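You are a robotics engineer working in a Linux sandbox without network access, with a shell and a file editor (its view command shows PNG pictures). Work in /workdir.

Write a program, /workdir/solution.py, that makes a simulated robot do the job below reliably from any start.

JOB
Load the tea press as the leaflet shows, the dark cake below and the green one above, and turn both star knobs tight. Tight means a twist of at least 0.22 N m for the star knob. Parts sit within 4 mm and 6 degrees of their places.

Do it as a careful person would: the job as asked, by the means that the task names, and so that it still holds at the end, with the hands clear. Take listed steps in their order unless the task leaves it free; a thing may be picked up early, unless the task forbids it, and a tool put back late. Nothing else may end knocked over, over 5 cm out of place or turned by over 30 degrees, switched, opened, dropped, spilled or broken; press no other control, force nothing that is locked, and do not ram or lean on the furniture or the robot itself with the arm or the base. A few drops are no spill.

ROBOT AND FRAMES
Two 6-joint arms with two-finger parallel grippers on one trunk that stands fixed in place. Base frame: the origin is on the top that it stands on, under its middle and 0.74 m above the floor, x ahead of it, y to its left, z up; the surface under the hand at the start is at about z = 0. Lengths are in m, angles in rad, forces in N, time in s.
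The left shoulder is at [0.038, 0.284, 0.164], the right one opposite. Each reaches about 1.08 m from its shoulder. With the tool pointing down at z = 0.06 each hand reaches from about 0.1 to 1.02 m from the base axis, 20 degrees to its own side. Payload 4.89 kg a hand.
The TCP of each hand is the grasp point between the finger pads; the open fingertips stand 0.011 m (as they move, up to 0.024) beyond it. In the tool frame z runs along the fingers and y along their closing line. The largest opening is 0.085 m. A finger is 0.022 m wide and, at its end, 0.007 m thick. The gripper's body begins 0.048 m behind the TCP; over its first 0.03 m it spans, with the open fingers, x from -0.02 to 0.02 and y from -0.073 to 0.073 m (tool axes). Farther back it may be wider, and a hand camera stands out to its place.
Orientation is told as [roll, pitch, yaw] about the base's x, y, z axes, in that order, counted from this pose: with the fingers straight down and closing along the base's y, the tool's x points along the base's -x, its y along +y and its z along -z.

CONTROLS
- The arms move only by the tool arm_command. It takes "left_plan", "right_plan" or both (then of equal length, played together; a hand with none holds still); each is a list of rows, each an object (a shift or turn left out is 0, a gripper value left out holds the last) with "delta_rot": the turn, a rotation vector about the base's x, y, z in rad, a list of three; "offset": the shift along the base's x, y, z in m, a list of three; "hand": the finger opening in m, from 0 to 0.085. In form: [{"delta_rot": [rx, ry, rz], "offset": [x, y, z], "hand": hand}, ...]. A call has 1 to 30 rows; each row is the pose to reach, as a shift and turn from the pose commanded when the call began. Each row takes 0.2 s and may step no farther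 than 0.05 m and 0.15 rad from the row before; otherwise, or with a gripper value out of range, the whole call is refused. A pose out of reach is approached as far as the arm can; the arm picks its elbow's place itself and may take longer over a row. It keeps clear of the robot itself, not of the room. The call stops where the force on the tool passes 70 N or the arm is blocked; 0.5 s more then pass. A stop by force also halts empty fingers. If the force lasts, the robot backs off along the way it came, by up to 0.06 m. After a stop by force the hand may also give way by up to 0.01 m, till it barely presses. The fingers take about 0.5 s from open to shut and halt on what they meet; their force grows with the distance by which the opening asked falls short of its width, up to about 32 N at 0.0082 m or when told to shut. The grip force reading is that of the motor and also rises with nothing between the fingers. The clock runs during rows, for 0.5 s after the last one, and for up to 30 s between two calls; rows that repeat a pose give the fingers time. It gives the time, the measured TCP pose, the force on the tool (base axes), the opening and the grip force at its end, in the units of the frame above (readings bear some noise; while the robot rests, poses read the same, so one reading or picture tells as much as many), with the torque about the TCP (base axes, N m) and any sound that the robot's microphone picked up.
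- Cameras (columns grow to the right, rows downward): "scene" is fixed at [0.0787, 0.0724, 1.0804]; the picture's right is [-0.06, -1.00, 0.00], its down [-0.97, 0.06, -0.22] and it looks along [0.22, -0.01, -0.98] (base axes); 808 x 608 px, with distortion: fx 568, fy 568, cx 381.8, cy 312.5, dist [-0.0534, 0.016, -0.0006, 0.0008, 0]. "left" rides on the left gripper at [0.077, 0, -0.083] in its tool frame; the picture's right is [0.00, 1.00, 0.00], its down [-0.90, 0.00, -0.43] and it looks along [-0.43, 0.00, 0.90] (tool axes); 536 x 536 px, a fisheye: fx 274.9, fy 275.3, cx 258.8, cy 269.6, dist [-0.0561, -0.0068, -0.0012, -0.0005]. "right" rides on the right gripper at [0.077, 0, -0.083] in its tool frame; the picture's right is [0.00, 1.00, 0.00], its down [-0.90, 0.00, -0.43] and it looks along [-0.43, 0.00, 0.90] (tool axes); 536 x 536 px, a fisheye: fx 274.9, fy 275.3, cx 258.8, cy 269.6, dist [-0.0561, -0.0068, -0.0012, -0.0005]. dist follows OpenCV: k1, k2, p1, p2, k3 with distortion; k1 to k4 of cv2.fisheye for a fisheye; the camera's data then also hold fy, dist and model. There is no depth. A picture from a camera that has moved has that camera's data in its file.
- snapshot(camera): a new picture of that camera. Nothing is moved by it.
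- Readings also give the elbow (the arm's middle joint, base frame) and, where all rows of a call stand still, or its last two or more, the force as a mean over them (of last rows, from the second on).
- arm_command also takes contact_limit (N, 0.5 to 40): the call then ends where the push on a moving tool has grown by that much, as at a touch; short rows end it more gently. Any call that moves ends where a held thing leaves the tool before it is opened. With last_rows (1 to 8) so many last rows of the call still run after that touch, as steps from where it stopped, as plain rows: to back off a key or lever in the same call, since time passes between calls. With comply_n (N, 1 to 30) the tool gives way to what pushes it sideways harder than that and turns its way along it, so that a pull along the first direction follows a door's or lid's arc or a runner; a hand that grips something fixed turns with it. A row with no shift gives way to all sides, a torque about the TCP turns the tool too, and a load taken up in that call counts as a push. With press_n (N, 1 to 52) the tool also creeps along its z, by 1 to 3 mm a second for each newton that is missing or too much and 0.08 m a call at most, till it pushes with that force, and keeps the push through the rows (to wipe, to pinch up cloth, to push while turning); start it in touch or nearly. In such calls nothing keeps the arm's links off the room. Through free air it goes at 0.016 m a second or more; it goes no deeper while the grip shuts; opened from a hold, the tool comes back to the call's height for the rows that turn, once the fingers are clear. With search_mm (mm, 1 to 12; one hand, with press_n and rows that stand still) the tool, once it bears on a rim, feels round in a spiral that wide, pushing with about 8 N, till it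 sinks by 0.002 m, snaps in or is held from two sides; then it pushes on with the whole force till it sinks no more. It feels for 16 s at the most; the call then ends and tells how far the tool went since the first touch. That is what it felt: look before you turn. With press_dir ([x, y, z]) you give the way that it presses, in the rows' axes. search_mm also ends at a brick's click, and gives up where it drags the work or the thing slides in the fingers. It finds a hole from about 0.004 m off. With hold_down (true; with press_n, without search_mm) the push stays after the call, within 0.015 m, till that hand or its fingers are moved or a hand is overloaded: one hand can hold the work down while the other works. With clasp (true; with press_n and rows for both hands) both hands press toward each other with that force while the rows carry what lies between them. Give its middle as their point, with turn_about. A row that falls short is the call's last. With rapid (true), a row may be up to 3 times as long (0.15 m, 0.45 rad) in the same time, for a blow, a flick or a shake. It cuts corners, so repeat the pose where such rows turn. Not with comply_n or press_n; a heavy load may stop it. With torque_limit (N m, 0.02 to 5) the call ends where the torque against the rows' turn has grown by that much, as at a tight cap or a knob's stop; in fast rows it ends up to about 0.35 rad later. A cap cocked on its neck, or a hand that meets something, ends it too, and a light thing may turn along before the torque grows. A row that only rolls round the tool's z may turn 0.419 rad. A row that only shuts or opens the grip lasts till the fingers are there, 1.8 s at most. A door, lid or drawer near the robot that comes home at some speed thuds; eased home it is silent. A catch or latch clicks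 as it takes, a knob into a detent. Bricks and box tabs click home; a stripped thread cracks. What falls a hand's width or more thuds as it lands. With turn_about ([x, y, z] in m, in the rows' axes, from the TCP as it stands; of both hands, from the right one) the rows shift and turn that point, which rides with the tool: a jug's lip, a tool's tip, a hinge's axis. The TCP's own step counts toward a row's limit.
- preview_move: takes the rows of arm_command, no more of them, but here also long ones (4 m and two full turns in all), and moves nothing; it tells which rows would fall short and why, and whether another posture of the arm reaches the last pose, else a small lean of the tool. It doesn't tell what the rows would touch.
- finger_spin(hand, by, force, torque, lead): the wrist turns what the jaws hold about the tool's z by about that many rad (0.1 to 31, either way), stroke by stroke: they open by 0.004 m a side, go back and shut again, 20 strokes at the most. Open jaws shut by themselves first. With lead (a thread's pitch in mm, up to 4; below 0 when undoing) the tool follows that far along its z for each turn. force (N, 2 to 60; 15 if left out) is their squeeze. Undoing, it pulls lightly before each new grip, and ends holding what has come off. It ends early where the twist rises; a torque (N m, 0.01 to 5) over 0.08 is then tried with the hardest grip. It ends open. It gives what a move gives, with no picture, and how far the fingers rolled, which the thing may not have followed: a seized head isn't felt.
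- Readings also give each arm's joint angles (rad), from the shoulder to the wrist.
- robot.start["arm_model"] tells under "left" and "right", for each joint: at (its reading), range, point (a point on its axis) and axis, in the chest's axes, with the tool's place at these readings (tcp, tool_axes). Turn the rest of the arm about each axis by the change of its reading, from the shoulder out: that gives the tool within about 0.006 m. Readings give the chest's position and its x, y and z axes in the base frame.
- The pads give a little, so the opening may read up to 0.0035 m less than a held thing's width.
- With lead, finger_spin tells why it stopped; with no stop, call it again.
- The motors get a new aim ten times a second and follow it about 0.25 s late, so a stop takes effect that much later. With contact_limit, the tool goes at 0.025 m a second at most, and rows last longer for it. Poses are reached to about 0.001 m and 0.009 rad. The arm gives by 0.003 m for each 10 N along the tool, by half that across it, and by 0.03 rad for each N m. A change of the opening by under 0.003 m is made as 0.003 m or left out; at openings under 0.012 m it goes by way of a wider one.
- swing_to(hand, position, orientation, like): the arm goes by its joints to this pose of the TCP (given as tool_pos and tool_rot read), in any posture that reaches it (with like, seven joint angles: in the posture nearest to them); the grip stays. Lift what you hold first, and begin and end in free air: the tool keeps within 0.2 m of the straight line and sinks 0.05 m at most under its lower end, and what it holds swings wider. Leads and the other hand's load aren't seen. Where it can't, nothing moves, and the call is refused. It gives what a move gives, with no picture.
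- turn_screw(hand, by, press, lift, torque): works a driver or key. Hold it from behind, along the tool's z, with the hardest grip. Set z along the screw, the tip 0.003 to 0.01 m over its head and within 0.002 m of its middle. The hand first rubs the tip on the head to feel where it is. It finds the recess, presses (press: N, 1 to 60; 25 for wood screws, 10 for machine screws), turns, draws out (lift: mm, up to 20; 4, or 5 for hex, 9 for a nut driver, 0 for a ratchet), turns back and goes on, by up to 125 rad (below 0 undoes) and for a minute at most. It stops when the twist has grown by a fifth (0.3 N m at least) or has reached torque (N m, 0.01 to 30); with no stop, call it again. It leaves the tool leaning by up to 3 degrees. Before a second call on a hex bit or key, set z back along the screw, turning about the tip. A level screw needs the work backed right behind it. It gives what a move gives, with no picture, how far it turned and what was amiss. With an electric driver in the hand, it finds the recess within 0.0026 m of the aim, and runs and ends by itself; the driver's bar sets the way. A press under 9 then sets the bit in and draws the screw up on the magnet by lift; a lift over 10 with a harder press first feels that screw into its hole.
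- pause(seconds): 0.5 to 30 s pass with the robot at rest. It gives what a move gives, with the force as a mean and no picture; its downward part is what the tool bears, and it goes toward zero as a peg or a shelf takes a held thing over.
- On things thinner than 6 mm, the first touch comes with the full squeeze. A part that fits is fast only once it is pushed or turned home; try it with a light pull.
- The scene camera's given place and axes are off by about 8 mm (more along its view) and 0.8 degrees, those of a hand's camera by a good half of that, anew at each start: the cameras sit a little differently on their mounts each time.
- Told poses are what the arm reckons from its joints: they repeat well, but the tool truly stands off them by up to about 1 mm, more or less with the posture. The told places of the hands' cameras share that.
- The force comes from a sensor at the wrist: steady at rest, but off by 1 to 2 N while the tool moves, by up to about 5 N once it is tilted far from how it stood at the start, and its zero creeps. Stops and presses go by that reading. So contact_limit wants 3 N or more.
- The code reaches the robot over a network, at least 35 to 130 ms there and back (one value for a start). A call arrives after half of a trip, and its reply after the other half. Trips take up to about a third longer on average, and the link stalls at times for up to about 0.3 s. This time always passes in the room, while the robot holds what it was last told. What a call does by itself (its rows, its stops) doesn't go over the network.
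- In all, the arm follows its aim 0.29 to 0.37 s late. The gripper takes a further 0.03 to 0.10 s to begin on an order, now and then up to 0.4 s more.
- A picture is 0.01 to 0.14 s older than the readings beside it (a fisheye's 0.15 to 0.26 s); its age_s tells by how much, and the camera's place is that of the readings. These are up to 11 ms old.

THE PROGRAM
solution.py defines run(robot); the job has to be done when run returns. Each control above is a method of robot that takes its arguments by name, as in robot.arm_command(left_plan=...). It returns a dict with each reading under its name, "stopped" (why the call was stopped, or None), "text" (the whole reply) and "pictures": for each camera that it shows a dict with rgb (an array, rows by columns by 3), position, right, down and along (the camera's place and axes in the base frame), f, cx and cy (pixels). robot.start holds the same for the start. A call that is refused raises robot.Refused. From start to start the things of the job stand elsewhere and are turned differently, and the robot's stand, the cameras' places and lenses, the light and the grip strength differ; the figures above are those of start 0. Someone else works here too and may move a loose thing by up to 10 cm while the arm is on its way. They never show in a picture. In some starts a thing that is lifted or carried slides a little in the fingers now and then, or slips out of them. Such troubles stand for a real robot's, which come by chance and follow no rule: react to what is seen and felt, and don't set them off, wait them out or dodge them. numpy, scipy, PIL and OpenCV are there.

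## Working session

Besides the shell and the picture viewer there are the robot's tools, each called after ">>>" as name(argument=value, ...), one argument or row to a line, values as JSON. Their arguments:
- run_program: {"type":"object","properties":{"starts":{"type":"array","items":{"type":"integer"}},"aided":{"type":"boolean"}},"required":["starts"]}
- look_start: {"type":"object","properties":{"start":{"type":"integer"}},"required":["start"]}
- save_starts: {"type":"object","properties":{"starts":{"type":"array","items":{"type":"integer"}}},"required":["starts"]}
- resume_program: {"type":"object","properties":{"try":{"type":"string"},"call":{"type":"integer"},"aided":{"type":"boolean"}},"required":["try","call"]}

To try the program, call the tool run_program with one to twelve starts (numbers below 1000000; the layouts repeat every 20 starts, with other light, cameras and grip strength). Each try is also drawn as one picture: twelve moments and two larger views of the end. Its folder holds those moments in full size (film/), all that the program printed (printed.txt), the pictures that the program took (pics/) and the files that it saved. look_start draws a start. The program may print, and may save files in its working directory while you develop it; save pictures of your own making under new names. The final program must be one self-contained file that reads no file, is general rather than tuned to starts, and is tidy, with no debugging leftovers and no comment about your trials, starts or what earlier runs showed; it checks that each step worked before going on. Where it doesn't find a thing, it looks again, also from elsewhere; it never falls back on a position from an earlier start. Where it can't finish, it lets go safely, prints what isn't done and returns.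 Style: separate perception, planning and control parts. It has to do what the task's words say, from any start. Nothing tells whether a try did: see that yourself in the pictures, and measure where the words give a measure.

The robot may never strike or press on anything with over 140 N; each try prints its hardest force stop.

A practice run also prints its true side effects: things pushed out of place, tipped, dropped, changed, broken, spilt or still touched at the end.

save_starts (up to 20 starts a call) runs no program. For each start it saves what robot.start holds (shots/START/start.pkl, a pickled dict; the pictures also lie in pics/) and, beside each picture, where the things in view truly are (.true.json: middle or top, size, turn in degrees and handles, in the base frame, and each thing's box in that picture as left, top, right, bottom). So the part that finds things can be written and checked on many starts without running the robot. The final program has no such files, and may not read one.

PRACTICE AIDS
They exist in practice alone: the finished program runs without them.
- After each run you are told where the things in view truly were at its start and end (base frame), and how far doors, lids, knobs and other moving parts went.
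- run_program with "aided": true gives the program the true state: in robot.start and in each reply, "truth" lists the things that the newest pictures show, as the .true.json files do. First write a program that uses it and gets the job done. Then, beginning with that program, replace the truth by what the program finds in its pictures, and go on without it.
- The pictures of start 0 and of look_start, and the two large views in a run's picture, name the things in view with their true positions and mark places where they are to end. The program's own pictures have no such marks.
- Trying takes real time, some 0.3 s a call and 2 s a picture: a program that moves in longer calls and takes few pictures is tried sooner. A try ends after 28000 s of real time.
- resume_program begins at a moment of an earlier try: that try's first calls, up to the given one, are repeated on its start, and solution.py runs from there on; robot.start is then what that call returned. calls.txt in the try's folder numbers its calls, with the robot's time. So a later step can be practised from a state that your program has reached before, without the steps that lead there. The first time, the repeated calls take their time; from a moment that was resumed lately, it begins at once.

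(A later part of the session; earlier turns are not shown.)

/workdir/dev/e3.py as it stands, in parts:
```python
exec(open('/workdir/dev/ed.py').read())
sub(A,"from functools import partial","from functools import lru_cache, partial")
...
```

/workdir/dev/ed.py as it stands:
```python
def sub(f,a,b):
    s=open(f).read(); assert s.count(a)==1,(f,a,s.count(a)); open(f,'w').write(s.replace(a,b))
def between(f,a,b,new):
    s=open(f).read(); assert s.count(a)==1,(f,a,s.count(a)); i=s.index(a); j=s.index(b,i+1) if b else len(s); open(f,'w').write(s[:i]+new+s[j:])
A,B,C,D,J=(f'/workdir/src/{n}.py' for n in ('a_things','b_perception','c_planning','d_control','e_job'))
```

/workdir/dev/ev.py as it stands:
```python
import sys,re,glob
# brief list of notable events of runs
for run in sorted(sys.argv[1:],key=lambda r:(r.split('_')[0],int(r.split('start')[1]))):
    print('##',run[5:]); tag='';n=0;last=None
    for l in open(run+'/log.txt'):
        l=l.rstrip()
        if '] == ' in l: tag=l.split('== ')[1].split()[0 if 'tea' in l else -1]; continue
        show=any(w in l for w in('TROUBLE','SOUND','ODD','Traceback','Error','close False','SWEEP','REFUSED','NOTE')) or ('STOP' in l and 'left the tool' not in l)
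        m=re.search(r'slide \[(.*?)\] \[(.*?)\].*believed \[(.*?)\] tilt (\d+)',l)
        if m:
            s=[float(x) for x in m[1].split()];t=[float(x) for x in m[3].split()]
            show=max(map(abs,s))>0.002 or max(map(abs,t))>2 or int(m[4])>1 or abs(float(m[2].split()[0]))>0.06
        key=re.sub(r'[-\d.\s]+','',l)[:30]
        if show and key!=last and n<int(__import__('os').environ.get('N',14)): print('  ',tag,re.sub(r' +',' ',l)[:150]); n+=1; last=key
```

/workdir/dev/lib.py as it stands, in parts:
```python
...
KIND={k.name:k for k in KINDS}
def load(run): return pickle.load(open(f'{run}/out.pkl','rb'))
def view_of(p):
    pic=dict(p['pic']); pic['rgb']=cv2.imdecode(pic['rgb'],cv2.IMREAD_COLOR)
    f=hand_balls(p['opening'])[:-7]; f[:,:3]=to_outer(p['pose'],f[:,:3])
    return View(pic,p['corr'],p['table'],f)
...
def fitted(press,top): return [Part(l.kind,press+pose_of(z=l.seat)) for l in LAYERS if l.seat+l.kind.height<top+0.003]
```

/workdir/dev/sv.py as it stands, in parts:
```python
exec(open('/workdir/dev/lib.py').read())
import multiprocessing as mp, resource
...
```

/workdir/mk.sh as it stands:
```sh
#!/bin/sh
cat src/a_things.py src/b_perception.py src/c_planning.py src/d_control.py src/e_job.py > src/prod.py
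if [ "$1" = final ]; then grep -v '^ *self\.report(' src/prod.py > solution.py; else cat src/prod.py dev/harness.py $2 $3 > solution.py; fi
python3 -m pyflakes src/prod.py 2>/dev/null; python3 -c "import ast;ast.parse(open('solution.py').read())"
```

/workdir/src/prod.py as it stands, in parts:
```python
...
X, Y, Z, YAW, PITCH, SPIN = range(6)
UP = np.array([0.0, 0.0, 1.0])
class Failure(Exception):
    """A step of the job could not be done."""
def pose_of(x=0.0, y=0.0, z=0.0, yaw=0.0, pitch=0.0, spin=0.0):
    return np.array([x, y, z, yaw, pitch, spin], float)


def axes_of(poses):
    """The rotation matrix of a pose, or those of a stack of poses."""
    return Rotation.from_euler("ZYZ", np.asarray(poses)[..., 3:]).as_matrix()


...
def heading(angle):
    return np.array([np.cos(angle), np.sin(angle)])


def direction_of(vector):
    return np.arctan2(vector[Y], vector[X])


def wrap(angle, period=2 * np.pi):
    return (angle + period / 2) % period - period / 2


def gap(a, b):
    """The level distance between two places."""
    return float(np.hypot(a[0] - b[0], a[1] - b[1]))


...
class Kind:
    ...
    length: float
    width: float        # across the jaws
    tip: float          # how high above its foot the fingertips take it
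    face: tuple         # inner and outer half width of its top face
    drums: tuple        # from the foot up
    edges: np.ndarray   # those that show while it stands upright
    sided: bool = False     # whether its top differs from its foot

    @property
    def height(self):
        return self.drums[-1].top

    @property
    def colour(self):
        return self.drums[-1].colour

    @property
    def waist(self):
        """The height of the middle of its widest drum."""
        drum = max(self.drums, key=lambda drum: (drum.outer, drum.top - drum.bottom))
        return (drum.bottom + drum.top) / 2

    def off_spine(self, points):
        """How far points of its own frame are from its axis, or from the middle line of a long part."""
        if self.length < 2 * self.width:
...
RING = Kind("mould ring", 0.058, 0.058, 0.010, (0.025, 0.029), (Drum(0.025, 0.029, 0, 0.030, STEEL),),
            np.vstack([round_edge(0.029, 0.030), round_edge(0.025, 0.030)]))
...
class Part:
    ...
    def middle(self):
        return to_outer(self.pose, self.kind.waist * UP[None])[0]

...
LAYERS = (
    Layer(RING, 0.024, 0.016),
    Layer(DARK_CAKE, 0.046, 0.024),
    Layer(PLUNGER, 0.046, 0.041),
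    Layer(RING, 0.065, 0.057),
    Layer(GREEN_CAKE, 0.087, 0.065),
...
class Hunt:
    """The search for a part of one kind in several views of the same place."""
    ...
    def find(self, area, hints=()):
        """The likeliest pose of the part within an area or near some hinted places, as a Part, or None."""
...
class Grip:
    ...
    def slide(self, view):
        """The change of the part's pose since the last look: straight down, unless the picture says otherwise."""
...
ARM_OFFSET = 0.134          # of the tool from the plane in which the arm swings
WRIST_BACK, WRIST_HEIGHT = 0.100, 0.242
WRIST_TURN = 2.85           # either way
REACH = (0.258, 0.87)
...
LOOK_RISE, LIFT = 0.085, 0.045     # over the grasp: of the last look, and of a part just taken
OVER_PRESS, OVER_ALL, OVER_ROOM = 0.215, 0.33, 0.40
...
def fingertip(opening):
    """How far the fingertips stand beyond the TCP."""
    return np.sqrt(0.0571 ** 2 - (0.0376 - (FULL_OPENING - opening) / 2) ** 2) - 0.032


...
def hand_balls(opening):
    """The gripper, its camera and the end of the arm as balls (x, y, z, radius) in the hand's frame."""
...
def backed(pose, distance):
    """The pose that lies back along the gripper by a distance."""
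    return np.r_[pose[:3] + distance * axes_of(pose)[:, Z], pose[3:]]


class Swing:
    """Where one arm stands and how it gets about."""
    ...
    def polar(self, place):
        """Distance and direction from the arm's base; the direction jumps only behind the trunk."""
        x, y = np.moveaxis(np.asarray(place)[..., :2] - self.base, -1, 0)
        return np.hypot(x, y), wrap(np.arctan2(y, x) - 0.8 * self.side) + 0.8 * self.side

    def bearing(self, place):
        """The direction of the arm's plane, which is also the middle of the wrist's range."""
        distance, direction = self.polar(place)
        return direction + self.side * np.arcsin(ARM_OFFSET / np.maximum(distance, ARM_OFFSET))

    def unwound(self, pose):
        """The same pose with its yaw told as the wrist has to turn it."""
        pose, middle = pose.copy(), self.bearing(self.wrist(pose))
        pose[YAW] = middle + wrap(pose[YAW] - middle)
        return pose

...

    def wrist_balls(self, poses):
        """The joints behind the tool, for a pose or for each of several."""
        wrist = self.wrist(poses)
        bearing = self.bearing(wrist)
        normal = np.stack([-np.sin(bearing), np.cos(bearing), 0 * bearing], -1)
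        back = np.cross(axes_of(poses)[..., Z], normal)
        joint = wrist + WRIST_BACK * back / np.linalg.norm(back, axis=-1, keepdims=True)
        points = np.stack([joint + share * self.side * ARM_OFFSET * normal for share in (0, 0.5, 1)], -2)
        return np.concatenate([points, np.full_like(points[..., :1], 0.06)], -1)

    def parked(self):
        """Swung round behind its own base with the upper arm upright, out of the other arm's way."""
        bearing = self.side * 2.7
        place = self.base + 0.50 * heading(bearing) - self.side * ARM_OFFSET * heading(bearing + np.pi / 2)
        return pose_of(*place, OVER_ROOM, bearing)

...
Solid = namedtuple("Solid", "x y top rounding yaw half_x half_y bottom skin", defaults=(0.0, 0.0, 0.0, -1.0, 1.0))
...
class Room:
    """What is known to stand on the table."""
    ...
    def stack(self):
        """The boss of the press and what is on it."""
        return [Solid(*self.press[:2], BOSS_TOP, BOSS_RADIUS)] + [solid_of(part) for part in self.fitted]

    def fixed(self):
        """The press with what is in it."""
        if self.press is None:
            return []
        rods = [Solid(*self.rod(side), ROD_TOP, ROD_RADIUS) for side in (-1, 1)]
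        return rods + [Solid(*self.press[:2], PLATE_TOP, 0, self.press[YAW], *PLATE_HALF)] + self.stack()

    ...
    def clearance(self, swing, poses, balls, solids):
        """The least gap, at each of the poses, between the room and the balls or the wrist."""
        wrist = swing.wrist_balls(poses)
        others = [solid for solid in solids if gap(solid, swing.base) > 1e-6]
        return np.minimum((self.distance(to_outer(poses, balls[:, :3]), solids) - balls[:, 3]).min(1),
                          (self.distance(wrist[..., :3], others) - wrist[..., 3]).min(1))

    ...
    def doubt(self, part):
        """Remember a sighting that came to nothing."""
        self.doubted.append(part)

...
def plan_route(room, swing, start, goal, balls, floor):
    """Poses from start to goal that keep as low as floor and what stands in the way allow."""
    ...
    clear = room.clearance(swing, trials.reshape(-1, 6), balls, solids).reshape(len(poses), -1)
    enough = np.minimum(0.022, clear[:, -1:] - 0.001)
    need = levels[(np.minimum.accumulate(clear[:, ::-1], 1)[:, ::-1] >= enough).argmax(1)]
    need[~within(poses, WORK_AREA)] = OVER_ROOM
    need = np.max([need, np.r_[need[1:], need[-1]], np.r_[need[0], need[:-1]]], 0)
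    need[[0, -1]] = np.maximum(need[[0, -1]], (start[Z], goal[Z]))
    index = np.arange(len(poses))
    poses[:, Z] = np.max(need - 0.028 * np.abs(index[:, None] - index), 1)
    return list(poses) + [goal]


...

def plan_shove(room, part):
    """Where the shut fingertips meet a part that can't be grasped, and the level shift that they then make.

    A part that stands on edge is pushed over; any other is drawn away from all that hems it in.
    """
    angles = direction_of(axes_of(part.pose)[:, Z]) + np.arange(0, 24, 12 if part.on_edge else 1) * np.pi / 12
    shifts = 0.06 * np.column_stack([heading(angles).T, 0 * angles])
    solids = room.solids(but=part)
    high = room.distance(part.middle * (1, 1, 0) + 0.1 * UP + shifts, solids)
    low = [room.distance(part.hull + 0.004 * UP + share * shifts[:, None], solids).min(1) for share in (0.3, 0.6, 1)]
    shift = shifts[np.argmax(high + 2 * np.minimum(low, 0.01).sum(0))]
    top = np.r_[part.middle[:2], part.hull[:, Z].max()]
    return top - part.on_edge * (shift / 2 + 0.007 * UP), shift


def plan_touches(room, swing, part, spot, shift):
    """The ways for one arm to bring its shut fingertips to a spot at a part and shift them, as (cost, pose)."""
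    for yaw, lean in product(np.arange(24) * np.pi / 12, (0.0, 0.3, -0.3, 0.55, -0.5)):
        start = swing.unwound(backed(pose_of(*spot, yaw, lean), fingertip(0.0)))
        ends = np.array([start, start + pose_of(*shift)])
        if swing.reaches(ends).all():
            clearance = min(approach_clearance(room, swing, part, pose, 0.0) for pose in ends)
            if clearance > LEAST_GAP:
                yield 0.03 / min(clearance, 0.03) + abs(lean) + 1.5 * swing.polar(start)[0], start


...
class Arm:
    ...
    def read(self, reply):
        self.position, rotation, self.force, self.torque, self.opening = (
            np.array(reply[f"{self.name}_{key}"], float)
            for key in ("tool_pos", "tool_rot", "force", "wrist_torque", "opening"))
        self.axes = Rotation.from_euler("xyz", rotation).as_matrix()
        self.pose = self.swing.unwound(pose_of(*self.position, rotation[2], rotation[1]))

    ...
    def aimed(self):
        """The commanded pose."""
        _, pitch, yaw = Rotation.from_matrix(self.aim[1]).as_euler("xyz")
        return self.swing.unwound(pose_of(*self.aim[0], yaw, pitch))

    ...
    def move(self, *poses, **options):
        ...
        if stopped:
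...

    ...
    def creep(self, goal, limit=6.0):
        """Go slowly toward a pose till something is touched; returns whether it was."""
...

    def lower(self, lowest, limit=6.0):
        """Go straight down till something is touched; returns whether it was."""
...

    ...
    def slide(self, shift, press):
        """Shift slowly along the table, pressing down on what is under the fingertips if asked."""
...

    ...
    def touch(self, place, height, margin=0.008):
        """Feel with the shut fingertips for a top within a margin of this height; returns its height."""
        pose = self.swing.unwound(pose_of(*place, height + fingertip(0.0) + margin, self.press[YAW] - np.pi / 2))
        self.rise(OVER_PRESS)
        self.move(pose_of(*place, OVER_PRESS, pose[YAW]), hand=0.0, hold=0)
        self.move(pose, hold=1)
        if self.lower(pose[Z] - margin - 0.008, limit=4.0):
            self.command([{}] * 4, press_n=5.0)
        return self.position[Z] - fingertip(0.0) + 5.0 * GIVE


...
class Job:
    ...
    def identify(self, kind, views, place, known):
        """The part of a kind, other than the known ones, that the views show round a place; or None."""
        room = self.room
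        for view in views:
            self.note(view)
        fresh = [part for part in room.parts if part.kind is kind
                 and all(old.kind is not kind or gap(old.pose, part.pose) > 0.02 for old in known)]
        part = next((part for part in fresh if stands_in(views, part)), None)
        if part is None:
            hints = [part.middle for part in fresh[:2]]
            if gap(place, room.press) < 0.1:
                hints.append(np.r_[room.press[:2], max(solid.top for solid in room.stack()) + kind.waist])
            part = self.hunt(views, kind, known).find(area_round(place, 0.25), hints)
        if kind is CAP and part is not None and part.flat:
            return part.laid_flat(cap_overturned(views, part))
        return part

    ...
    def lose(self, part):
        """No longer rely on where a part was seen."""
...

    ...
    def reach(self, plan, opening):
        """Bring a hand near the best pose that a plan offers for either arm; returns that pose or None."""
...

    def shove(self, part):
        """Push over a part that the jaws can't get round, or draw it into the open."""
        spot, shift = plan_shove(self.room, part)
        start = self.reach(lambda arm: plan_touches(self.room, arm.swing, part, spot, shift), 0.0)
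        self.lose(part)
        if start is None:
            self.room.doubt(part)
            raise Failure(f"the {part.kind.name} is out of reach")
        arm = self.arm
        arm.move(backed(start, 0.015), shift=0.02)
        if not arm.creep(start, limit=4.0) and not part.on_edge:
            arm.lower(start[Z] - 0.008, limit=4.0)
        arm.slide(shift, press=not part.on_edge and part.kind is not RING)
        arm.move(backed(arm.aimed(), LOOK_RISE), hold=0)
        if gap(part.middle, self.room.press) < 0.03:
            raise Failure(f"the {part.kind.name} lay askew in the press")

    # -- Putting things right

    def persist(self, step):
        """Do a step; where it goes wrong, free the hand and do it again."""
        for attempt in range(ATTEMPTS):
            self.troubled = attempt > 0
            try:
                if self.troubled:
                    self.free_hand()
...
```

```bash
cd /workdir && for s in 119 108; do N=70 python3 dev/ev.py runs/025_start$s | grep -v "SOUND\|NOTE HUNT" | cut -c1-150; done; for d in runs/025_*; do echo $d $(grep -c 'NOTE DROP' $d/log.txt) $(tail -1 $d/log.txt); done
```

```text
## 025_start119
   ring [83 134] NOTE DROP mould ring at [0.001 0. 0.18 ] lean 0.0
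   ring [84 135] TROUBLE the mould ring slipped from the jaws [ 0.3655 -0.0496 0.1795 -0.78 0. 0. ] | true-believed [-116. -24.3 -150.3] tilt 180
   ring [97 148] NOTE examined [0.267 0.014 0.015] tilt 0 t0.83 [([0.266, 0.014, 0.015], 180)]
   ring [108 169] slide [0. 0. 0.] [0. 0.] | true-believed [-0.9 -0. 0.1] tilt 180
   ring [164 246] NOTE DROP mould ring at [-0.001 0. 0.215] lean 0.0
   ring [165 248] TROUBLE the mould ring slipped from the jaws [ 0.3656 -0.0511 0.2151 -0.785 0.002 0. ] | true-believed [ -1.5 1.6 -169.7] tilt 180
   ring [178 261] NOTE examined [ 0.536 -0.164 0.015] tilt 0 t0.62 [([0.534, -0.163, 0.015], 0)]
   plunger [227 339] NOTE DROP plunger at [-0.002 -0.001 0.215] lean 0.001
   plunger [228 340] TROUBLE the plunger slipped from the jaws [ 0.3665 -0.0518 0.2152 0.792 0.002 0. ] | true-believed [ -0.4 -0.5 -105.5] tilt 0
   plunger [237 351] NOTE felt top -0.0004
   cap [250 370] NOTE DROP pressure cap at [ 0.085 -0.031 0.214] lean 0.002
   cap [251 371] TROUBLE the pressure cap slipped from the jaws [0.3962 0.0344 0.2144 0.791 0.002 0. ] | true-believed [ 141.6 -64.2 -189.8] tilt 180
   cap [273 401] NOTE examined [0.544 0.09 0.017] tilt 2 t1.96 [([0.542, 0.09, 0.011], 180)]
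   cap [279 427] close True [0.5435 0.0898 0.0171] 1.96 lean 0.3 0.0576 NOTE odd
   cap [284 434] NOTE aside right [0.4443 0.1601 0.0169] [3.1432 0.284 ]
   cap [293 445] NOTE examined [0.445 0.158 0.01 ] tilt 180 t0.96 [([0.444, 0.159, 0.011], 180)]
   cap [301 462] close True [0.4449 0.1581 0.0105] 0.96 lean -0.7 0.058 NOTE odd
   cap [306 471] NOTE aside right [0.4303 0.1705 0.0275] [-0.792 0.827]
   cap [315 483] NOTE examined [0.429 0.166 0.029] tilt 90 t0.72 [([0.429, 0.166, 0.029], 90)]
   cap [323 511] close True [0.4291 0.1663 0.029 ] 0.72 lean 1.0 0.0576 NOTE odd
   cap [328 520] NOTE aside right [0.3948 0.2042 0.0116] [ 2.354 -0.562]
   cap [337 531] NOTE examined [0.395 0.205 0.012] tilt 0 t0.99 [([0.395, 0.205, 0.011], 0)]
   bar [366 574] NOTE DROP yoke bar at [0.02 0.094 0.187] lean 0.0
   bar [367 575] TROUBLE the yoke bar slipped from the jaws [ 0.2717 -0.0311 0.1871 1.554 0. 0. ] | true-believed [ 0.7 62. -113.7] tilt 0
   bar [380 590] NOTE examined [ 0.256 -0.043 0.009] tilt 0 t0.91 [([0.21, -0.028, 0.054], 0)]
   bar [390 606] slide [0. 0. 0.0002] [0. 0.] | true-believed [-1. -0. 0.2] tilt 180
   knob [411 637] NOTE DROP star knob at [-0.311 -0.025 0.14 ] lean 1.199
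   knob [412 639] TROUBLE the star knob slipped from the jaws [ 0.3922 -0.3617 0.14 -1.965 1.199 0. ] | true-believed [105.2 89.2 -65.8] tilt 0
   knob [434 675] NOTE examined [ 0.425 -0.26 0.006] tilt 180 t1.07 [([0.423, -0.258, 0.012], 180)]
   knob [442 699] close True [ 0.4249 -0.2599 0.0065] 1.07 lean 0.8 0.0405 NOTE odd
   knob [447 707] NOTE aside right [ 0.3997 -0.3377 0.0221] [-1.572 -0.696]
   knob [456 719] NOTE examined [ 0.373 -0.338 0.019] tilt 89 t0.76 [([0.372, -0.331, 0.021], 90)]
   knob [464 741] close True [ 0.3728 -0.3379 0.0191] 0.76 lean -0.7 0.0408 NOTE odd
   knob [469 752] NOTE aside right [ 0.3911 -0.2891 0.0184] [0.774 0.836]
   knob [478 766] NOTE examined [ 0.393 -0.29 0.017] tilt 0 t0.95 [([0.392, -0.288, 0.012], 0)]
   knob [509 822] NOTE DROP star knob at [-0.312 -0.125 0.14 ] lean 1.402
   knob [510 823] TROUBLE the star knob slipped from the jaws [ 0.492 -0.3624 0.1402 1.107 1.402 0. ] | true-believed [128.4 3.5 6.8] tilt 180
   knob [523 841] NOTE examined [ 0.495 -0.352 0.006] tilt 180 t1.10 [([0.494, -0.351, 0.012], 180)]
   knob [529 861] close True [ 0.4949 -0.3521 0.0065] 1.1 lean -0.7 0.0405 NOTE odd
   knob [534 870] NOTE aside right [ 0.4407 -0.3402 0.0194] [-1.576 0.824]
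   knob [543 882] NOTE examined [ 0.435 -0.341 0.019] tilt 91 t0.79 [([0.435, -0.346, 0.021], 90)]
   knob [551 908] close True [ 0.4355 -0.3411 0.0189] 0.79 lean -0.7 0.0408 NOTE odd
   knob [556 917] NOTE aside right [ 0.44 -0.3064 0.0165] [-1.566 0.885]
   knob [565 928] NOTE examined [ 0.442 -0.309 0.018] tilt 0 t0.89 [([0.44, -0.308, 0.012], 0)]
   knob [580 951] Traceback (most recent call last):
   knob  if _S['clock'] > _S.get('cap', 1500): raise RuntimeError('time cap')
   knob RuntimeError: time cap
## 025_start108
   ring [141 212] NOTE DROP mould ring at [0.024 0.016 0.215] lean -0.003
   ring [142 213] TROUBLE the mould ring slipped from the jaws [ 0.3498 -0.0264 0.2153 1.049 -0.003 0. ] | true-believed [ -14.5 -24.5 -169.2] tilt 0
   ring [164 247] NOTE examined [0.291 0.077 0.015] tilt 0 t0.77 [([0.292, 0.073, 0.023], 17)]
   ring [176 272] slide [-0.0044 0.0001 0.0025] [0.2341 0. ] | true-believed [-5.2 0.1 8.2] tilt 18
   ring [176 272] TROUBLE the mould ring turned in the jaws [ 0.3664 -0.0502 0.1147 2.356 0.004 0. ] | true-believed [-5.2 0.1 5.7] tilt 18
   ring [183 281] NOTE aside right [ 0.2005 -0.0401 0.018 ] [2.356 0.002]
   ring [194 295] NOTE examined [ 0.207 -0.046 0.015] tilt 0 t0.94 [([0.206, -0.046, 0.015], 0)]
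   ring [204 312] TROUBLE the mould ring slipped from the jaws [ 0.3229 -0.0438 0.1704 -0.813 0.003 0. ] | true-believed [ 34.7 25.6 -124.2] tilt 0
   ring [217 325] NOTE examined [ 0.254 -0.038 0.015] tilt 0 t0.95 [([0.253, -0.038, 0.015], 0)]
   green [247 371] NOTE DROP green tea cake at [-0.062 -0.007 0.231] lean 0.003
   green [248 372] TROUBLE the green tea cake slipped from the jaws [ 0.3728 -0.1121 0.2305 -0.608 0.003 0. ] | true-believed [ 173.5 70.9 -188.8] til
   green [270 404] NOTE examined [ 0.556 -0.153 0.022] tilt 49 t0.91 [([0.555, -0.152, 0.021], 133)]
   green [270 404] NOTE DRAG [ 0.5557 -0.1529 0.022 ]
   green [277 425] NOTE dragged [ 0.4975 -0.14 0.1278 1.044 -0.005 ]
   green [286 436] NOTE examined [ 0.552 -0.152 0.021] tilt 42 t0.90 [([0.552, -0.152, 0.02], 140)]
   green [293 460] close True [ 0.5524 -0.1524 0.0214] 0.9 lean 0.55 0.0467 NOTE odd
   green [295 462] TROUBLE the green tea cake slipped from the jaws [ 0.4249 -0.0966 0.2067 2.798 0.332 0. ] | true-believed [ -45.2 -11.5 -208.8] til
   green [308 476] NOTE examined [ 0.539 -0.125 0.008] tilt 0 t0.90 [([0.538, -0.125, 0.009], 180)]
   green [319 495] slide [0. 0. 0.] [0. 0.] | true-believed [-0.4 0.2 -0.1] tilt 180
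   cap [357 550] NOTE DROP pressure cap at [0.293 0.092 0.14 ] lean -1.196
   cap [358 551] TROUBLE the pressure cap slipped from the jaws [ 0.274 0.2426 0.14 2.817 -1.196 0. ] | true-believed [-146.1 0.9 31. ] tilt 180
   cap [371 568] NOTE examined [0.343 0.217 0.01 ] tilt 180 t1.82 [([0.341, 0.219, 0.011], 180)]
   cap [378 595] close True [0.3429 0.2169 0.0105] 1.82 lean -0.7 0.0576 NOTE odd
   cap [383 604] NOTE aside right [0.2675 0.2005 0.0261] [0. 0.813]
   cap [392 617] NOTE examined [0.268 0.2 0.029] tilt 93 t0.66 [([0.267, 0.201, 0.029], 93)]
   cap [400 648] close True [0.2677 0.2005 0.0289] 0.66 lean -0.7 0.058 NOTE odd
   cap [405 657] NOTE aside right [0.2301 0.1991 0.0147] [0.011 0.92 ]
   cap [414 670] NOTE examined [0.228 0.199 0.012] tilt 0 t0.99 [([0.227, 0.2, 0.011], 0)]
   bar [443 712] NOTE DROP yoke bar at [-0. 0. 0.215] lean 0.002
   bar [444 714] TROUBLE the yoke bar slipped from the jaws [ 0.3659 -0.0502 0.2148 1.569 0.002 0. ] | true-believed [ 30.3 -186.5 -186.9] tilt 0
   bar [457 728] NOTE examined [ 0.554 -0.02 0.009] tilt 0 t0.80 [([0.552, -0.02, 0.009], 0)]
   bar [457 728] NOTE DRAG [ 0.5541 -0.0203 0.009 ]
   bar [463 746] NOTE dragged [0.4937 0.0418 0.1226 1.831 0.302 ]
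   bar [472 757] NOTE examined [0.504 0.002 0.009] tilt 0 t0.93 [([0.503, 0.003, 0.009], 0)]
   knob [509 835] NOTE DROP star knob at [-0.225 0.183 0.14 ] lean 1.407
   knob [510 836] TROUBLE the star knob slipped from the jaws [ 0.1827 -0.2743 0.1396 0.099 1.407 0. ] | true-believed [130.1 0.3 25.8] tilt 180
   knob [523 854] NOTE examined [ 0.211 -0.27 0.006] tilt 180 t0.99 [([0.212, -0.271, 0.012], 180)]
   knob [530 876] close True [ 0.2112 -0.2705 0.0065] 0.99 lean -0.7 0.0396 NOTE odd
   knob [535 885] NOTE aside left [ 0.2595 -0.2405 0.0221] [-3.1432 0.822 ]
   knob [544 896] NOTE examined [ 0.26 -0.239 0.019] tilt 93 t0.65 [([0.254, -0.24, 0.02], 90)]
   knob [552 922] close True [ 0.26 -0.2395 0.0192] 0.65 lean 1.0 0.0396 NOTE odd
   knob [557 930] NOTE aside left [ 0.2897 -0.2394 0.0183] [ 0.002 -0.614]
   knob [566 943] NOTE examined [ 0.289 -0.239 0.018] tilt 0 t0.95 [([0.289, -0.24, 0.012], 0)]
   knob [571 950] Traceback (most recent call last):
   knob  if _S['clock'] > _S.get('cap', 1500): raise RuntimeError('time cap')
   knob RuntimeError: time cap
runs/025_start100 1 [507 896] end 1903.0601 MB 347
runs/025_start102 2 [299 486] end 1082.8678 MB 290
runs/025_start104 3 [525 853] end 1898.0328 MB 298
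runs/025_start106 4 [409 636] end 1441.2876 MB 298
runs/025_start108 5 [571 950] end 2144.3539 MB 309
runs/025_start110 3 [495 864] end 1804.2947 MB 300
runs/025_start112 1 [468 954] end 1922.2633 MB 305
runs/025_start114 6 [487 832] end 1789.2535 MB 297
runs/025_start118 4 [378 601] end 1292.9508 MB 286
runs/025_start119 7 [580 951] end 2092.9391 MB 305
```

```bash
cd /workdir && grep -n "lower\|seated\|SOUND\|knob touch\|first\|pull" runs/025_start119/log.txt | cut -c1-140; tail -4 runs/025_start119/calls.txt; grep -rl "not set down" runs/*/*.txt | head
```

```text
9:[83 134] SOUND heard: thud
13:[88 138] seated [-0.0051 -0.0004] 0.0031 
20:[112 175] lower mould ring 0.0003 [ 0.2  0.2 -1.6] | true-believed [-1.2 -0.4 -0.3] tilt 180
21:[116 179] seated [ 0.0001 -0.0008] 0.9671 
27:[131 202] lower dark tea cake -0.0006 [0.  0.6 1.4] | true-believed [-0.9 -0.2  0.4] tilt 0
28:[135 207] seated [0.0023 0.0005] 0.9679 
34:[151 229] lower plunger -0.0001 [0.2 0.2 1.1] | true-believed [-1.4 -0.4  0.1] tilt 0
35:[155 233] seated [ 0.     -0.0013] 0.9258 
40:[164 246] SOUND heard: thud
44:[169 251] seated [-0.006  0.006] 0.037 
52:[194 294] lower mould ring 0.0 [-0.2  0.  -0.9] | true-believed [-1.6 -0.   0. ] tilt 0
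53:[198 298] seated [ 0.0008 -0.0015] 0.9649 
59:[212 318] lower green tea cake -0.0008 [0.2 0.3 1.1] | true-believed [-0.4 -0.7  0.2] tilt 0
60:[216 322] seated [-0.0002 -0.0005] 0.9436 
65:[227 339] SOUND heard: thud
69:[232 343] seated [ 0.0001 -0.002 ] 0.8174 
71:[239 353] seated [ 0.0003 -0.0015] 0.8152 
76:[250 370] SOUND heard: thud
80:[255 374] seated [-0.0029 -0.0039] 0.106 
107:[351 554] lower pressure cap -0.0003 [ 0.4  0.1 -1.5] | true-believed [-1.  -0.3  0.3] tilt 1
108:[355 558] seated [-0.0003 -0.0003] 0.8969 
113:[366 574] SOUND heard: thud
117:[371 578] seated [-0.0046 -0.001 ] 0.0013 
124:[394 612] lower yoke bar -0.0002 [-0.3  0.1  0.9] | true-believed [-1.3  0.1  0.2] tilt 180
125:[398 616] seated [0.0015 0.0002] 0.8814 
130:[411 637] SOUND heard: thud
134:[416 643] seated [ 0.0034 -0.0001] 0.0516 
156:[493 794] knob touch 0.1484 [-4.1  2.6  1.2] | true-believed [-0.8  0.2  0.6] tilt 0
157:[494 798] first 0.1473 [-4.1 -5.2  4.9] | true-believed [-1.  -0.1 -0.3] tilt 0
158:[495 799] pull 0.0 [-2.6 -1.1 -3.2] | true-believed [-1.  -0.1 -0.3] tilt 0
163:[509 822] SOUND heard: thud
167:[514 829] seated [-0.0049  0.006 ] 0.0239 
200:    self.arm.lower(above[Z] - 0.012, limit=4.0)
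202:  File "solution.py", line 1381, in lower
576 948.0 s arm_command
577 948.1 s snapshot
578 949.5 s arm_command
579 950.8 s arm_command
```

```bash
cd /workdir && for s in 104 110 114 118; do echo "# $s"; grep "NOTE DROP\|felt top" runs/025_start$s/log.txt | cut -c1-100; done; grep -n "close False" -A3 runs/025_start112/log.txt | head -8 | cut -c1-200
```

```text
# 104
[214 301] NOTE DROP plunger at [0.    0.001 0.136] lean 0.002
[224 313] NOTE felt top -0.0 
[322 488] NOTE DROP yoke bar at [-0.001 -0.     0.216] lean 0.002
[416 659] NOTE DROP star knob at [-0.334  0.058  0.14 ] lean 1.197
# 110
[170 308] NOTE DROP green tea cake at [-0.278 -0.037  0.14 ] lean 1.396
[293 490] NOTE DROP star knob at [-0.081  0.214  0.14 ] lean 1.396
[412 703] NOTE DROP star knob at [-0.415 -0.034  0.14 ] lean 1.394
# 114
[80 136] NOTE DROP mould ring at [ 0.    -0.001  0.074] lean -0.002
[90 150] NOTE felt top 0.0004 
[125 200] NOTE DROP plunger at [-0.04  -0.152  0.14 ] lean 1.197
[233 367] NOTE DROP pressure cap at [0.001 0.001 0.151] lean 0.003
[243 380] NOTE felt top -0.0007 
[256 397] NOTE DROP yoke bar at [0.005 0.063 0.215] lean 0.005
[302 464] NOTE DROP star knob at [-0.11   0.224  0.14 ] lean 1.394
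[393 641] NOTE DROP star knob at [-0.403  0.021  0.14 ] lean -1.197
# 118
[81 135] NOTE DROP mould ring at [-0.009  0.031  0.185] lean 0.002
[181 279] NOTE DROP green tea cake at [0.    0.001 0.135] lean 0.005
[191 292] NOTE felt top 0.0002 
[204 310] NOTE DROP plunger at [-0.053 -0.038  0.215] lean 0.0
[313 474] NOTE DROP star knob at [-0.081 -0.112  0.14 ] lean -1.197
14:[100 161] close False [0.4082 0.3446 0.0085] 0.9 lean 0.0 0.0633 
15-[100 161] EXAMINE dark tea cake [0.4082 0.3446]
16-[101 163] TROUBLE the right arm did not arrive (fell short) [ 0.4077  0.3433  0.2974  1.047  -0.01    0.    ] 
17-[103 164] preview right hand would fall short: row 1, 2, 3, 4, 5 (row 1: joint 3 at its end (1 is at the shoulder); short by 0.036 m and 0.0 rad; no clear posture reaches the las
--
48:[179 298] close False [0.3625 0.0064 0.0435] 0.8 lean 0.3 0.0624 NOTE odd
49-[179 298] EXAMINE dark tea cake [0.3625 0.0064]
50-[188 309] NOTE HUNT [0.361 0.005 0.04 ] tilt 2 t0.90 | err [ 1. -1. 13.] true tilt 12 3s
```

```bash
cd /workdir && printf 'def run(robot):\n    robot.pause(seconds=0.5)\n' > solution.py
```

```text
(no output)
```

>>> resume_program(
  try="025_start119",
  call=97,
)

```text
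start 119: the program ran to its end; ended at 150 s after 1 calls; force stops 0; side effects: none; picture: runs/026_start119/film.png
truly, at the start (base frame, m): mould ring middle [0.296, 0.091, 0.015], turned 32.0 degrees; dark tea cake middle [0.231, 0.305, 0.009], turned 130.0 degrees; plunger middle [0.407, 0.147, 0.012], turned 68.0 degrees; mould ring middle [0.471, -0.242, 0.015], turned -111.0 degrees; green tea cake middle [0.273, -0.266, 0.009], turned 110.0 degrees; plunger middle [0.468, -0.036, 0.012], turned 93.0 degrees; pressure cap middle [0.43, 0.252, 0.011], turned -122.0 degrees; yoke bar middle [0.21, -0.028, 0.009], turned -92.0 degrees; star knob middle [0.49, -0.361, 0.012], turned 102.0 degrees; star knob middle [0.391, -0.361, 0.012], turned 116.0 degrees; leaflet middle [0.678, 0.033, 0.133], turned -81.0 degrees
truly, at the end (base frame, m): mould ring middle [0.266, 0.014, 0.015], turned 74.0 degrees; dark tea cake middle [0.231, 0.305, 0.009], turned 130.0 degrees; plunger middle [0.407, 0.147, 0.012], turned 68.0 degrees; mould ring middle [0.471, -0.242, 0.015], turned -111.0 degrees; green tea cake middle [0.273, -0.266, 0.009], turned 110.0 degrees; plunger middle [0.468, -0.036, 0.012], turned 93.0 degrees; pressure cap middle [0.43, 0.252, 0.011], turned -122.0 degrees; yoke bar middle [0.21, -0.028, 0.009], turned -92.0 degrees; star knob middle [0.49, -0.361, 0.012], turned 102.0 degrees; star knob middle [0.391, -0.361, 0.012], turned 116.0 degrees; leaflet middle [0.678, 0.033, 0.133], turned -81.0 degrees
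```

>>> resume_program(
  try="025_start119",
  call=116,
)

```text
start 119: the program ran to its end; ended at 180 s after 1 calls; force stops 0; side effects: none; picture: runs/027_start119/film.png
truly, at the start (base frame, m): mould ring middle [0.296, 0.091, 0.015], turned 32.0 degrees; dark tea cake middle [0.231, 0.305, 0.009], turned 130.0 degrees; plunger middle [0.407, 0.147, 0.012], turned 68.0 degrees; mould ring middle [0.471, -0.242, 0.015], turned -111.0 degrees; green tea cake middle [0.273, -0.266, 0.009], turned 110.0 degrees; plunger middle [0.468, -0.036, 0.012], turned 93.0 degrees; pressure cap middle [0.43, 0.252, 0.011], turned -122.0 degrees; yoke bar middle [0.21, -0.028, 0.009], turned -92.0 degrees; star knob middle [0.49, -0.361, 0.012], turned 102.0 degrees; star knob middle [0.391, -0.361, 0.012], turned 116.0 degrees; leaflet middle [0.678, 0.033, 0.133], turned -81.0 degrees
truly, at the end (base frame, m):
```

>>> resume_program(
  try="025_start119",
  call=398,
)

```text
start 119: the program ran to its end; ended at 617 s after 1 calls; force stops 0; side effects: press ring was dropped, not set down; press ring was dropped, not set down; press yoke was dropped, not set down; press block was dropped, not set down; picture: runs/028_start119/film.png
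truly, at the start (base frame, m): mould ring middle [0.296, 0.091, 0.015], turned 32.0 degrees; dark tea cake middle [0.231, 0.305, 0.009], turned 130.0 degrees; plunger middle [0.407, 0.147, 0.012], turned 68.0 degrees; mould ring middle [0.471, -0.242, 0.015], turned -111.0 degrees; green tea cake middle [0.273, -0.266, 0.009], turned 110.0 degrees; plunger middle [0.468, -0.036, 0.012], turned 93.0 degrees; pressure cap middle [0.43, 0.252, 0.011], turned -122.0 degrees; yoke bar middle [0.21, -0.028, 0.009], turned -92.0 degrees; star knob middle [0.49, -0.361, 0.012], turned 102.0 degrees; star knob middle [0.391, -0.361, 0.012], turned 116.0 degrees; leaflet middle [0.678, 0.033, 0.133], turned -81.0 degrees
truly, at the end (base frame, m): pressure cap middle [0.365, -0.05, 0.111], turned -45.0 degrees; yoke bar middle [0.366, -0.049, 0.131], turned -90.0 degrees; star knob middle [0.49, -0.361, 0.012], turned 102.0 degrees; star knob middle [0.391, -0.361, 0.012], turned 116.0 degrees; leaflet middle [0.68, 0.033, 0.133], turned -81.0 degrees
```

>>> resume_program(
  try="025_start119",
  call=566,
)

```text
start 119: the program ran to its end; ended at 933 s after 1 calls; force stops 0; side effects: press ring was dropped, not set down; press ring was dropped, not set down; press yoke was dropped, not set down; press block was dropped, not set down; picture: runs/029_start119/film.png
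truly, at the start (base frame, m): mould ring middle [0.296, 0.091, 0.015], turned 32.0 degrees; dark tea cake middle [0.231, 0.305, 0.009], turned 130.0 degrees; plunger middle [0.407, 0.147, 0.012], turned 68.0 degrees; mould ring middle [0.471, -0.242, 0.015], turned -111.0 degrees; green tea cake middle [0.273, -0.266, 0.009], turned 110.0 degrees; plunger middle [0.468, -0.036, 0.012], turned 93.0 degrees; pressure cap middle [0.43, 0.252, 0.011], turned -122.0 degrees; yoke bar middle [0.21, -0.028, 0.009], turned -92.0 degrees; star knob middle [0.49, -0.361, 0.012], turned 102.0 degrees; star knob middle [0.391, -0.361, 0.012], turned 116.0 degrees; leaflet middle [0.678, 0.033, 0.133], turned -81.0 degrees
truly, at the end (base frame, m): mould ring middle [0.365, -0.049, 0.031], turned 112.0 degrees; plunger middle [0.365, -0.051, 0.094], turned 70.0 degrees; mould ring middle [0.366, -0.051, 0.072], turned -70.0 degrees; plunger middle [0.366, -0.051, 0.053], turned 124.0 degrees; pressure cap middle [0.365, -0.05, 0.111], turned -45.0 degrees; yoke bar middle [0.366, -0.049, 0.131], turned -90.0 degrees; star knob middle [0.44, -0.308, 0.012], turned -174.0 degrees; star knob middle [0.365, -0.115, 0.159], turned 65.0 degrees; leaflet middle [0.68, 0.033, 0.133], turned -81.0 degrees
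```

>>> resume_program(
  try="025_start119",
  call=216,
)

```text
start 119: the program ran to its end; ended at 323 s after 1 calls; force stops 0; side effects: none; picture: runs/030_start119/film.png
truly, at the start (base frame, m): mould ring middle [0.296, 0.091, 0.015], turned 32.0 degrees; dark tea cake middle [0.231, 0.305, 0.009], turned 130.0 degrees; plunger middle [0.407, 0.147, 0.012], turned 68.0 degrees; mould ring middle [0.471, -0.242, 0.015], turned -111.0 degrees; green tea cake middle [0.273, -0.266, 0.009], turned 110.0 degrees; plunger middle [0.468, -0.036, 0.012], turned 93.0 degrees; pressure cap middle [0.43, 0.252, 0.011], turned -122.0 degrees; yoke bar middle [0.21, -0.028, 0.009], turned -92.0 degrees; star knob middle [0.49, -0.361, 0.012], turned 102.0 degrees; star knob middle [0.391, -0.361, 0.012], turned 116.0 degrees; leaflet middle [0.678, 0.033, 0.133], turned -81.0 degrees
truly, at the end (base frame, m): mould ring middle [0.365, -0.049, 0.031], turned 112.0 degrees; plunger middle [0.407, 0.147, 0.012], turned 68.0 degrees; mould ring middle [0.366, -0.052, 0.072], turned -70.0 degrees; green tea cake middle [0.366, -0.051, 0.073], turned 65.0 degrees; plunger middle [0.366, -0.051, 0.053], turned 124.0 degrees; pressure cap middle [0.43, 0.252, 0.011], turned -122.0 degrees; yoke bar middle [0.21, -0.028, 0.009], turned -92.0 degrees; star knob middle [0.49, -0.361, 0.012], turned 102.0 degrees; star knob middle [0.391, -0.361, 0.012], turned 116.0 degrees; leaflet middle [0.678, 0.033, 0.133], turned -81.0 degrees
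```

>>> resume_program(
  try="025_start119",
  call=355,
)

```text
start 119: the program ran to its end; ended at 559 s after 1 calls; force stops 0; side effects: press ring was dropped, not set down; press ring was dropped, not set down; press block was dropped, not set down; picture: runs/031_start119/film.png
truly, at the start (base frame, m): mould ring middle [0.296, 0.091, 0.015], turned 32.0 degrees; dark tea cake middle [0.231, 0.305, 0.009], turned 130.0 degrees; plunger middle [0.407, 0.147, 0.012], turned 68.0 degrees; mould ring middle [0.471, -0.242, 0.015], turned -111.0 degrees; green tea cake middle [0.273, -0.266, 0.009], turned 110.0 degrees; plunger middle [0.468, -0.036, 0.012], turned 93.0 degrees; pressure cap middle [0.43, 0.252, 0.011], turned -122.0 degrees; yoke bar middle [0.21, -0.028, 0.009], turned -92.0 degrees; star knob middle [0.49, -0.361, 0.012], turned 102.0 degrees; star knob middle [0.391, -0.361, 0.012], turned 116.0 degrees; leaflet middle [0.678, 0.033, 0.133], turned -81.0 degrees
truly, at the end (base frame, m): mould ring middle [0.365, -0.049, 0.031], turned 112.0 degrees; plunger middle [0.365, -0.051, 0.094], turned 70.0 degrees; mould ring middle [0.366, -0.051, 0.072], turned -70.0 degrees; plunger middle [0.366, -0.051, 0.053], turned 124.0 degrees; pressure cap middle [0.365, -0.05, 0.111], turned -45.0 degrees; yoke bar middle [0.21, -0.028, 0.009], turned -92.0 degrees; star knob middle [0.49, -0.361, 0.012], turned 102.0 degrees; leaflet middle [0.68, 0.033, 0.133], turned -81.0 degrees
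```

```bash
cd /workdir && cat > /tmp/e2.py <<'E'
exec(open('/workdir/dev/ed.py').read())
# 1. probing yaw
sub(D,'''        pose = self.swing.unwound(pose_of(*place, height + fingertip(0.0) + margin, self.press[YAW] - np.pi / 2))
''','''        bearing = self.swing.bearing(place)
        between_rods = bearing + wrap(self.press[YAW] + np.pi / 4 - bearing, np.pi / 2)
        pose = pose_of(*place, height + fingertip(0.0) + margin, between_rods)
''')
# 3. reach at height
sub(C,'''WRIST_BACK, WRIST_HEIGHT = 0.100, 0.242
''','''ARM_LENGTH, SHOULDER_HEIGHT = 0.810, 0.164
WRIST_BACK, WRIST_HEIGHT = 0.100, 0.242
''')
sub(C,'''    def wrist_balls(self, poses):''','''    def drawn_in(self, poses):
        """The poses, each moved toward the arm's base as far as its height asks."""
        wrist = self.wrist(poses)
        distance, direction = self.polar(wrist)
        most = np.hypot(ARM_OFFSET, WRIST_BACK + np.sqrt(ARM_LENGTH ** 2 - (wrist[:, Z] - SHOULDER_HEIGHT) ** 2))
        return poses - (distance - most).clip(0)[:, None] * [pose_of(*heading(angle)) for angle in direction]

    def wrist_balls(self, poses):''')
sub(C,"    return list(poses) + [goal]","    return list(swing.drawn_in(poses)) + [goal]")
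# 2. shoves
between(C,"def plan_shove(room, part):","def plan_touches(",'''def plan_shoves(room, part):
    """Ways to move a part that can't be grasped, the best first.

    Each is the spot where the shut fingertips start, their level shift, and whether they press on the part.
    One that stands on edge is pushed over; else it is drawn away from all that hems it in, but not in the press.
    """
    axes, hull, solids = axes_of(part.pose), part.hull, room.solids(but=part)
    shifts = 0.06 * np.array([(*heading(direction_of(axes[:, Z]) + k * np.pi / 12), 0.0) for k in range(24)])
    high = room.distance(part.middle * (1, 1, 0) + 0.1 * UP + shifts, solids)
    low = [room.distance(hull + 0.004 * UP + share * shifts[:, None], solids).min(1) for share in (0.3, 0.6, 1)]
    order = np.argsort(-high - 2 * np.minimum(low, 0.01).sum(0))
    half = (part.kind.length - part.kind.width) / 2
    top = np.r_[part.middle[:2], hull[:, Z].max() - half * abs(axes[Z, X])]
    spots = [top + along * axes[:, X] for along in sorted({0.0, -0.9 * half, 0.9 * half}, key=abs)]
    in_press = room.encloses(part)
    if in_press:
        spots[0][Z] = max(top[Z], room.stack_top + 0.015)
    if part.on_edge or in_press:
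        for shift in shifts[order[order % 12 == 0]]:
            yield spots[0] - shift / 2 - 0.007 * UP, shift, False
    if not in_press:
        yield from product(spots, shifts[order[:4]], [True])


''')
sub(C,'''    def fixed(self):''','''    @property
    def stack_top(self):
        return max(solid.top for solid in self.stack())

    def encloses(self, part):
        """Whether a loose part lies in or on the stack."""
        return gap(part.middle, self.press) < 0.03

    def fixed(self):''')
sub(J,"max(solid.top for solid in room.stack()) + kind.waist","room.stack_top + kind.waist")
between(J,"    def shove(self, part):","    # -- Putting things right",'''    def shove(self, part):
        """Push over a part that the jaws can't get round, or draw it into the open."""
        room = self.room
        for spot, shift, from_above in plan_shoves(room, part):
            start = self.reach(lambda arm: plan_touches(room, arm.swing, part, spot, shift), 0.0)
            if start is not None:
                break
        self.lose(part)
        if start is None:
            room.doubt(part)
            raise Failure(f"the {part.kind.name} is out of reach")
        arm = self.arm
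        arm.move(backed(start, 0.015), shift=0.02)
        if not arm.creep(start, limit=4.0) and from_above:
            arm.lower(start[Z] - 0.008, limit=4.0)
        arm.slide(shift, press=from_above and (part.kind is not RING or part.on_edge))
        arm.move(backed(arm.aimed(), LOOK_RISE), hold=0)
        if room.encloses(part):
            raise Failure(f"the {part.kind.name} lay askew in the press")

''')
E
python3 /tmp/e2.py && ./mk.sh dev && cat > dev/t23.py <<'E'
exec(open('/workdir/dev/lib.py').read())
np.set_printoptions(precision=3)
sw=[Swing((0.06,0.42)),Swing((0.06,-0.42))]
for run,top in (('025_start102',0.087),('025_start106',0.122)):
    R=load('runs/'+run); H=R['hunts'][-1]; P=[p for p in R['pics'] if p['n']<=H['n']][-H['count']:]
    room=Room(sw); room.press=P[-1]['press']; room.leaflet=H['leaflet']; room.fitted=fitted(room.press,top); room.wall=0.85
    k=KIND[H['kind']]
    part=Hunt([view_of(p) for p in P],k,partial(room.distance,solids=[Solid(*s) for s in H['solids']])).find(H['area'],H['hints'])
    room.parts=[part]; print(run,part.middle,np.degrees(part.pose[3:]),part.trust)
    for spot,shift,above in plan_shoves(room,part):
        t=time.time(); W=[(c,int(s.side),p) for s in sw for c,p in plan_touches(room,s,part,spot,shift)]
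        print('  ',spot,shift[:2],above,len(W),min(W,key=lambda w:w[0],default=None),'%.1f'%(time.time()-t))
# clearance of the probe
room=Room(sw); room.press=pose_of(0.315,0.05,0,1.57)
for n,l in enumerate(LAYERS):
    room.fitted=fitted(room.press,l.seat+0.001)[:n]
    place=room.press[:2]+0.024*heading(room.press[YAW]+np.pi/2)*(l.kind is RING)
    print(l.kind.name,[round(float(room.clearance(s,pose_of(*place,l.seat+l.kind.height+fingertip(0),y)[None],hand_balls(0),room.fixed()[:2])[0]),3) for s in sw[:1] for y in (-2.356,-0.785,0.785,2.356,0)])
s=sw[1]; r=plan_route(room,s,s.unwound(pose_of(0.408,0.345,0.11,1.05)),s.parked(),hand_balls(0.085),OVER_ALL); print(np.array(r)[:4,:4])
E
python3 dev/t23.py
```

```text
025_start102 [0.397 0.088 0.045] [26.318 75.532  5.054] 0.8975528336978199
   [0.371 0.074 0.067] [0.054 0.027] False 0 None 0.6
   [0.424 0.101 0.067] [-0.054 -0.027] False 0 None 0.6
   [0.397 0.088 0.074] [0.054 0.027] True 93 (np.float64(4.028047605337741), 1, array([0.407, 0.097, 0.095, 0.785, 0.55 , 0.   ])) 0.6
   [0.397 0.088 0.074] [0.059 0.012] True 93 (np.float64(4.028047605337741), 1, array([0.407, 0.097, 0.095, 0.785, 0.55 , 0.   ])) 0.6
   [0.397 0.088 0.074] [ 0.06  -0.004] True 93 (np.float64(4.028047605337741), 1, array([0.407, 0.097, 0.095, 0.785, 0.55 , 0.   ])) 0.6
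   [0.397 0.088 0.074] [0.045 0.04 ] True 92 (np.float64(4.028047605337741), 1, array([0.407, 0.097, 0.095, 0.785, 0.55 , 0.   ])) 0.6
025_start106 [0.38  0.008 0.035] [-101.556   89.995   90.22 ] 0.7400827017863117
   [0.386 0.037 0.044] [-0.012 -0.059] False 0 None 0.7
   [ 0.374 -0.022  0.044] [0.012 0.059] False 0 None 0.7
   [0.38  0.008 0.051] [ 0.054 -0.027] True 7 (np.float64(7.681211672625654), 1, array([ 0.392,  0.004,  0.073, -0.262,  0.55 ,  0.   ])) 0.7
   [0.38  0.008 0.051] [-0.012 -0.059] True 7 (np.float64(7.681211672625654), 1, array([ 0.392,  0.004,  0.073, -0.262,  0.55 ,  0.   ])) 0.7
   [0.38  0.008 0.051] [ 0.045 -0.04 ] True 7 (np.float64(7.681211672625654), 1, array([ 0.392,  0.004,  0.073, -0.262,  0.55 ,  0.   ])) 0.7
   [0.38  0.008 0.051] [-0.027 -0.054] True 7 (np.float64(7.681211672625654), 1, array([ 0.392,  0.004,  0.073, -0.262,  0.55 ,  0.   ])) 0.8
   [ 0.444 -0.005  0.052] [ 0.054 -0.027] True 135 (np.float64(1.9142201865748447), -1, array([ 0.444, -0.005,  0.077,  2.618,  0.   ,  0.   ])) 0.7
   [ 0.444 -0.005  0.052] [-0.012 -0.059] True 131 (np.float64(2.1444817662954), -1, array([ 0.448, -0.012,  0.075,  2.094, -0.3  ,  0.   ])) 0.7
   [ 0.444 -0.005  0.052] [ 0.045 -0.04 ] True 136 (np.float64(1.9142201865748447), -1, array([ 0.444, -0.005,  0.077,  2.618,  0.   ,  0.   ])) 0.7
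   [ 0.444 -0.005  0.052] [-0.027 -0.054] True 110 (np.float64(2.1444817662954), -1, array([ 0.448, -0.012,  0.075,  2.094, -0.3  ,  0.   ])) 0.7
   [0.315 0.021 0.051] [ 0.054 -0.027] True 0 None 0.8
   [0.315 0.021 0.051] [-0.012 -0.059] True 64 (np.float64(2.623335783416648), 1, array([ 0.309,  0.017,  0.075,  0.524, -0.3  ,  0.   ])) 0.7
   [0.315 0.021 0.051] [ 0.045 -0.04 ] True 0 None 0.7
   [0.315 0.021 0.051] [-0.027 -0.054] True 63 (np.float64(2.623335783416648), 1, array([ 0.309,  0.017,  0.075,  0.524, -0.3  ,  0.   ])) 0.7
mould ring [0.01, 0.01, 0.01, 0.01, 0.008]
dark tea cake [0.016, 0.016, 0.016, 0.016, -0.003]
plunger [0.021, 0.021, 0.021, 0.021, -0.002]
mould ring [0.02, 0.02, 0.02, 0.02, 0.018]
green tea cake [0.027, 0.026, 0.027, 0.027, 0.008]
plunger [0.033, 0.033, 0.033, 0.033, 0.028]
pressure cap [0.037, 0.037, 0.037, 0.037, 0.033]
yoke bar [0.044, 0.044, 0.044, 0.044, 0.042]
[[0.396 0.318 0.33  1.05 ]
 [0.426 0.304 0.33  1.007]
 [0.455 0.288 0.33  0.964]
 [0.484 0.271 0.33  0.921]]
```

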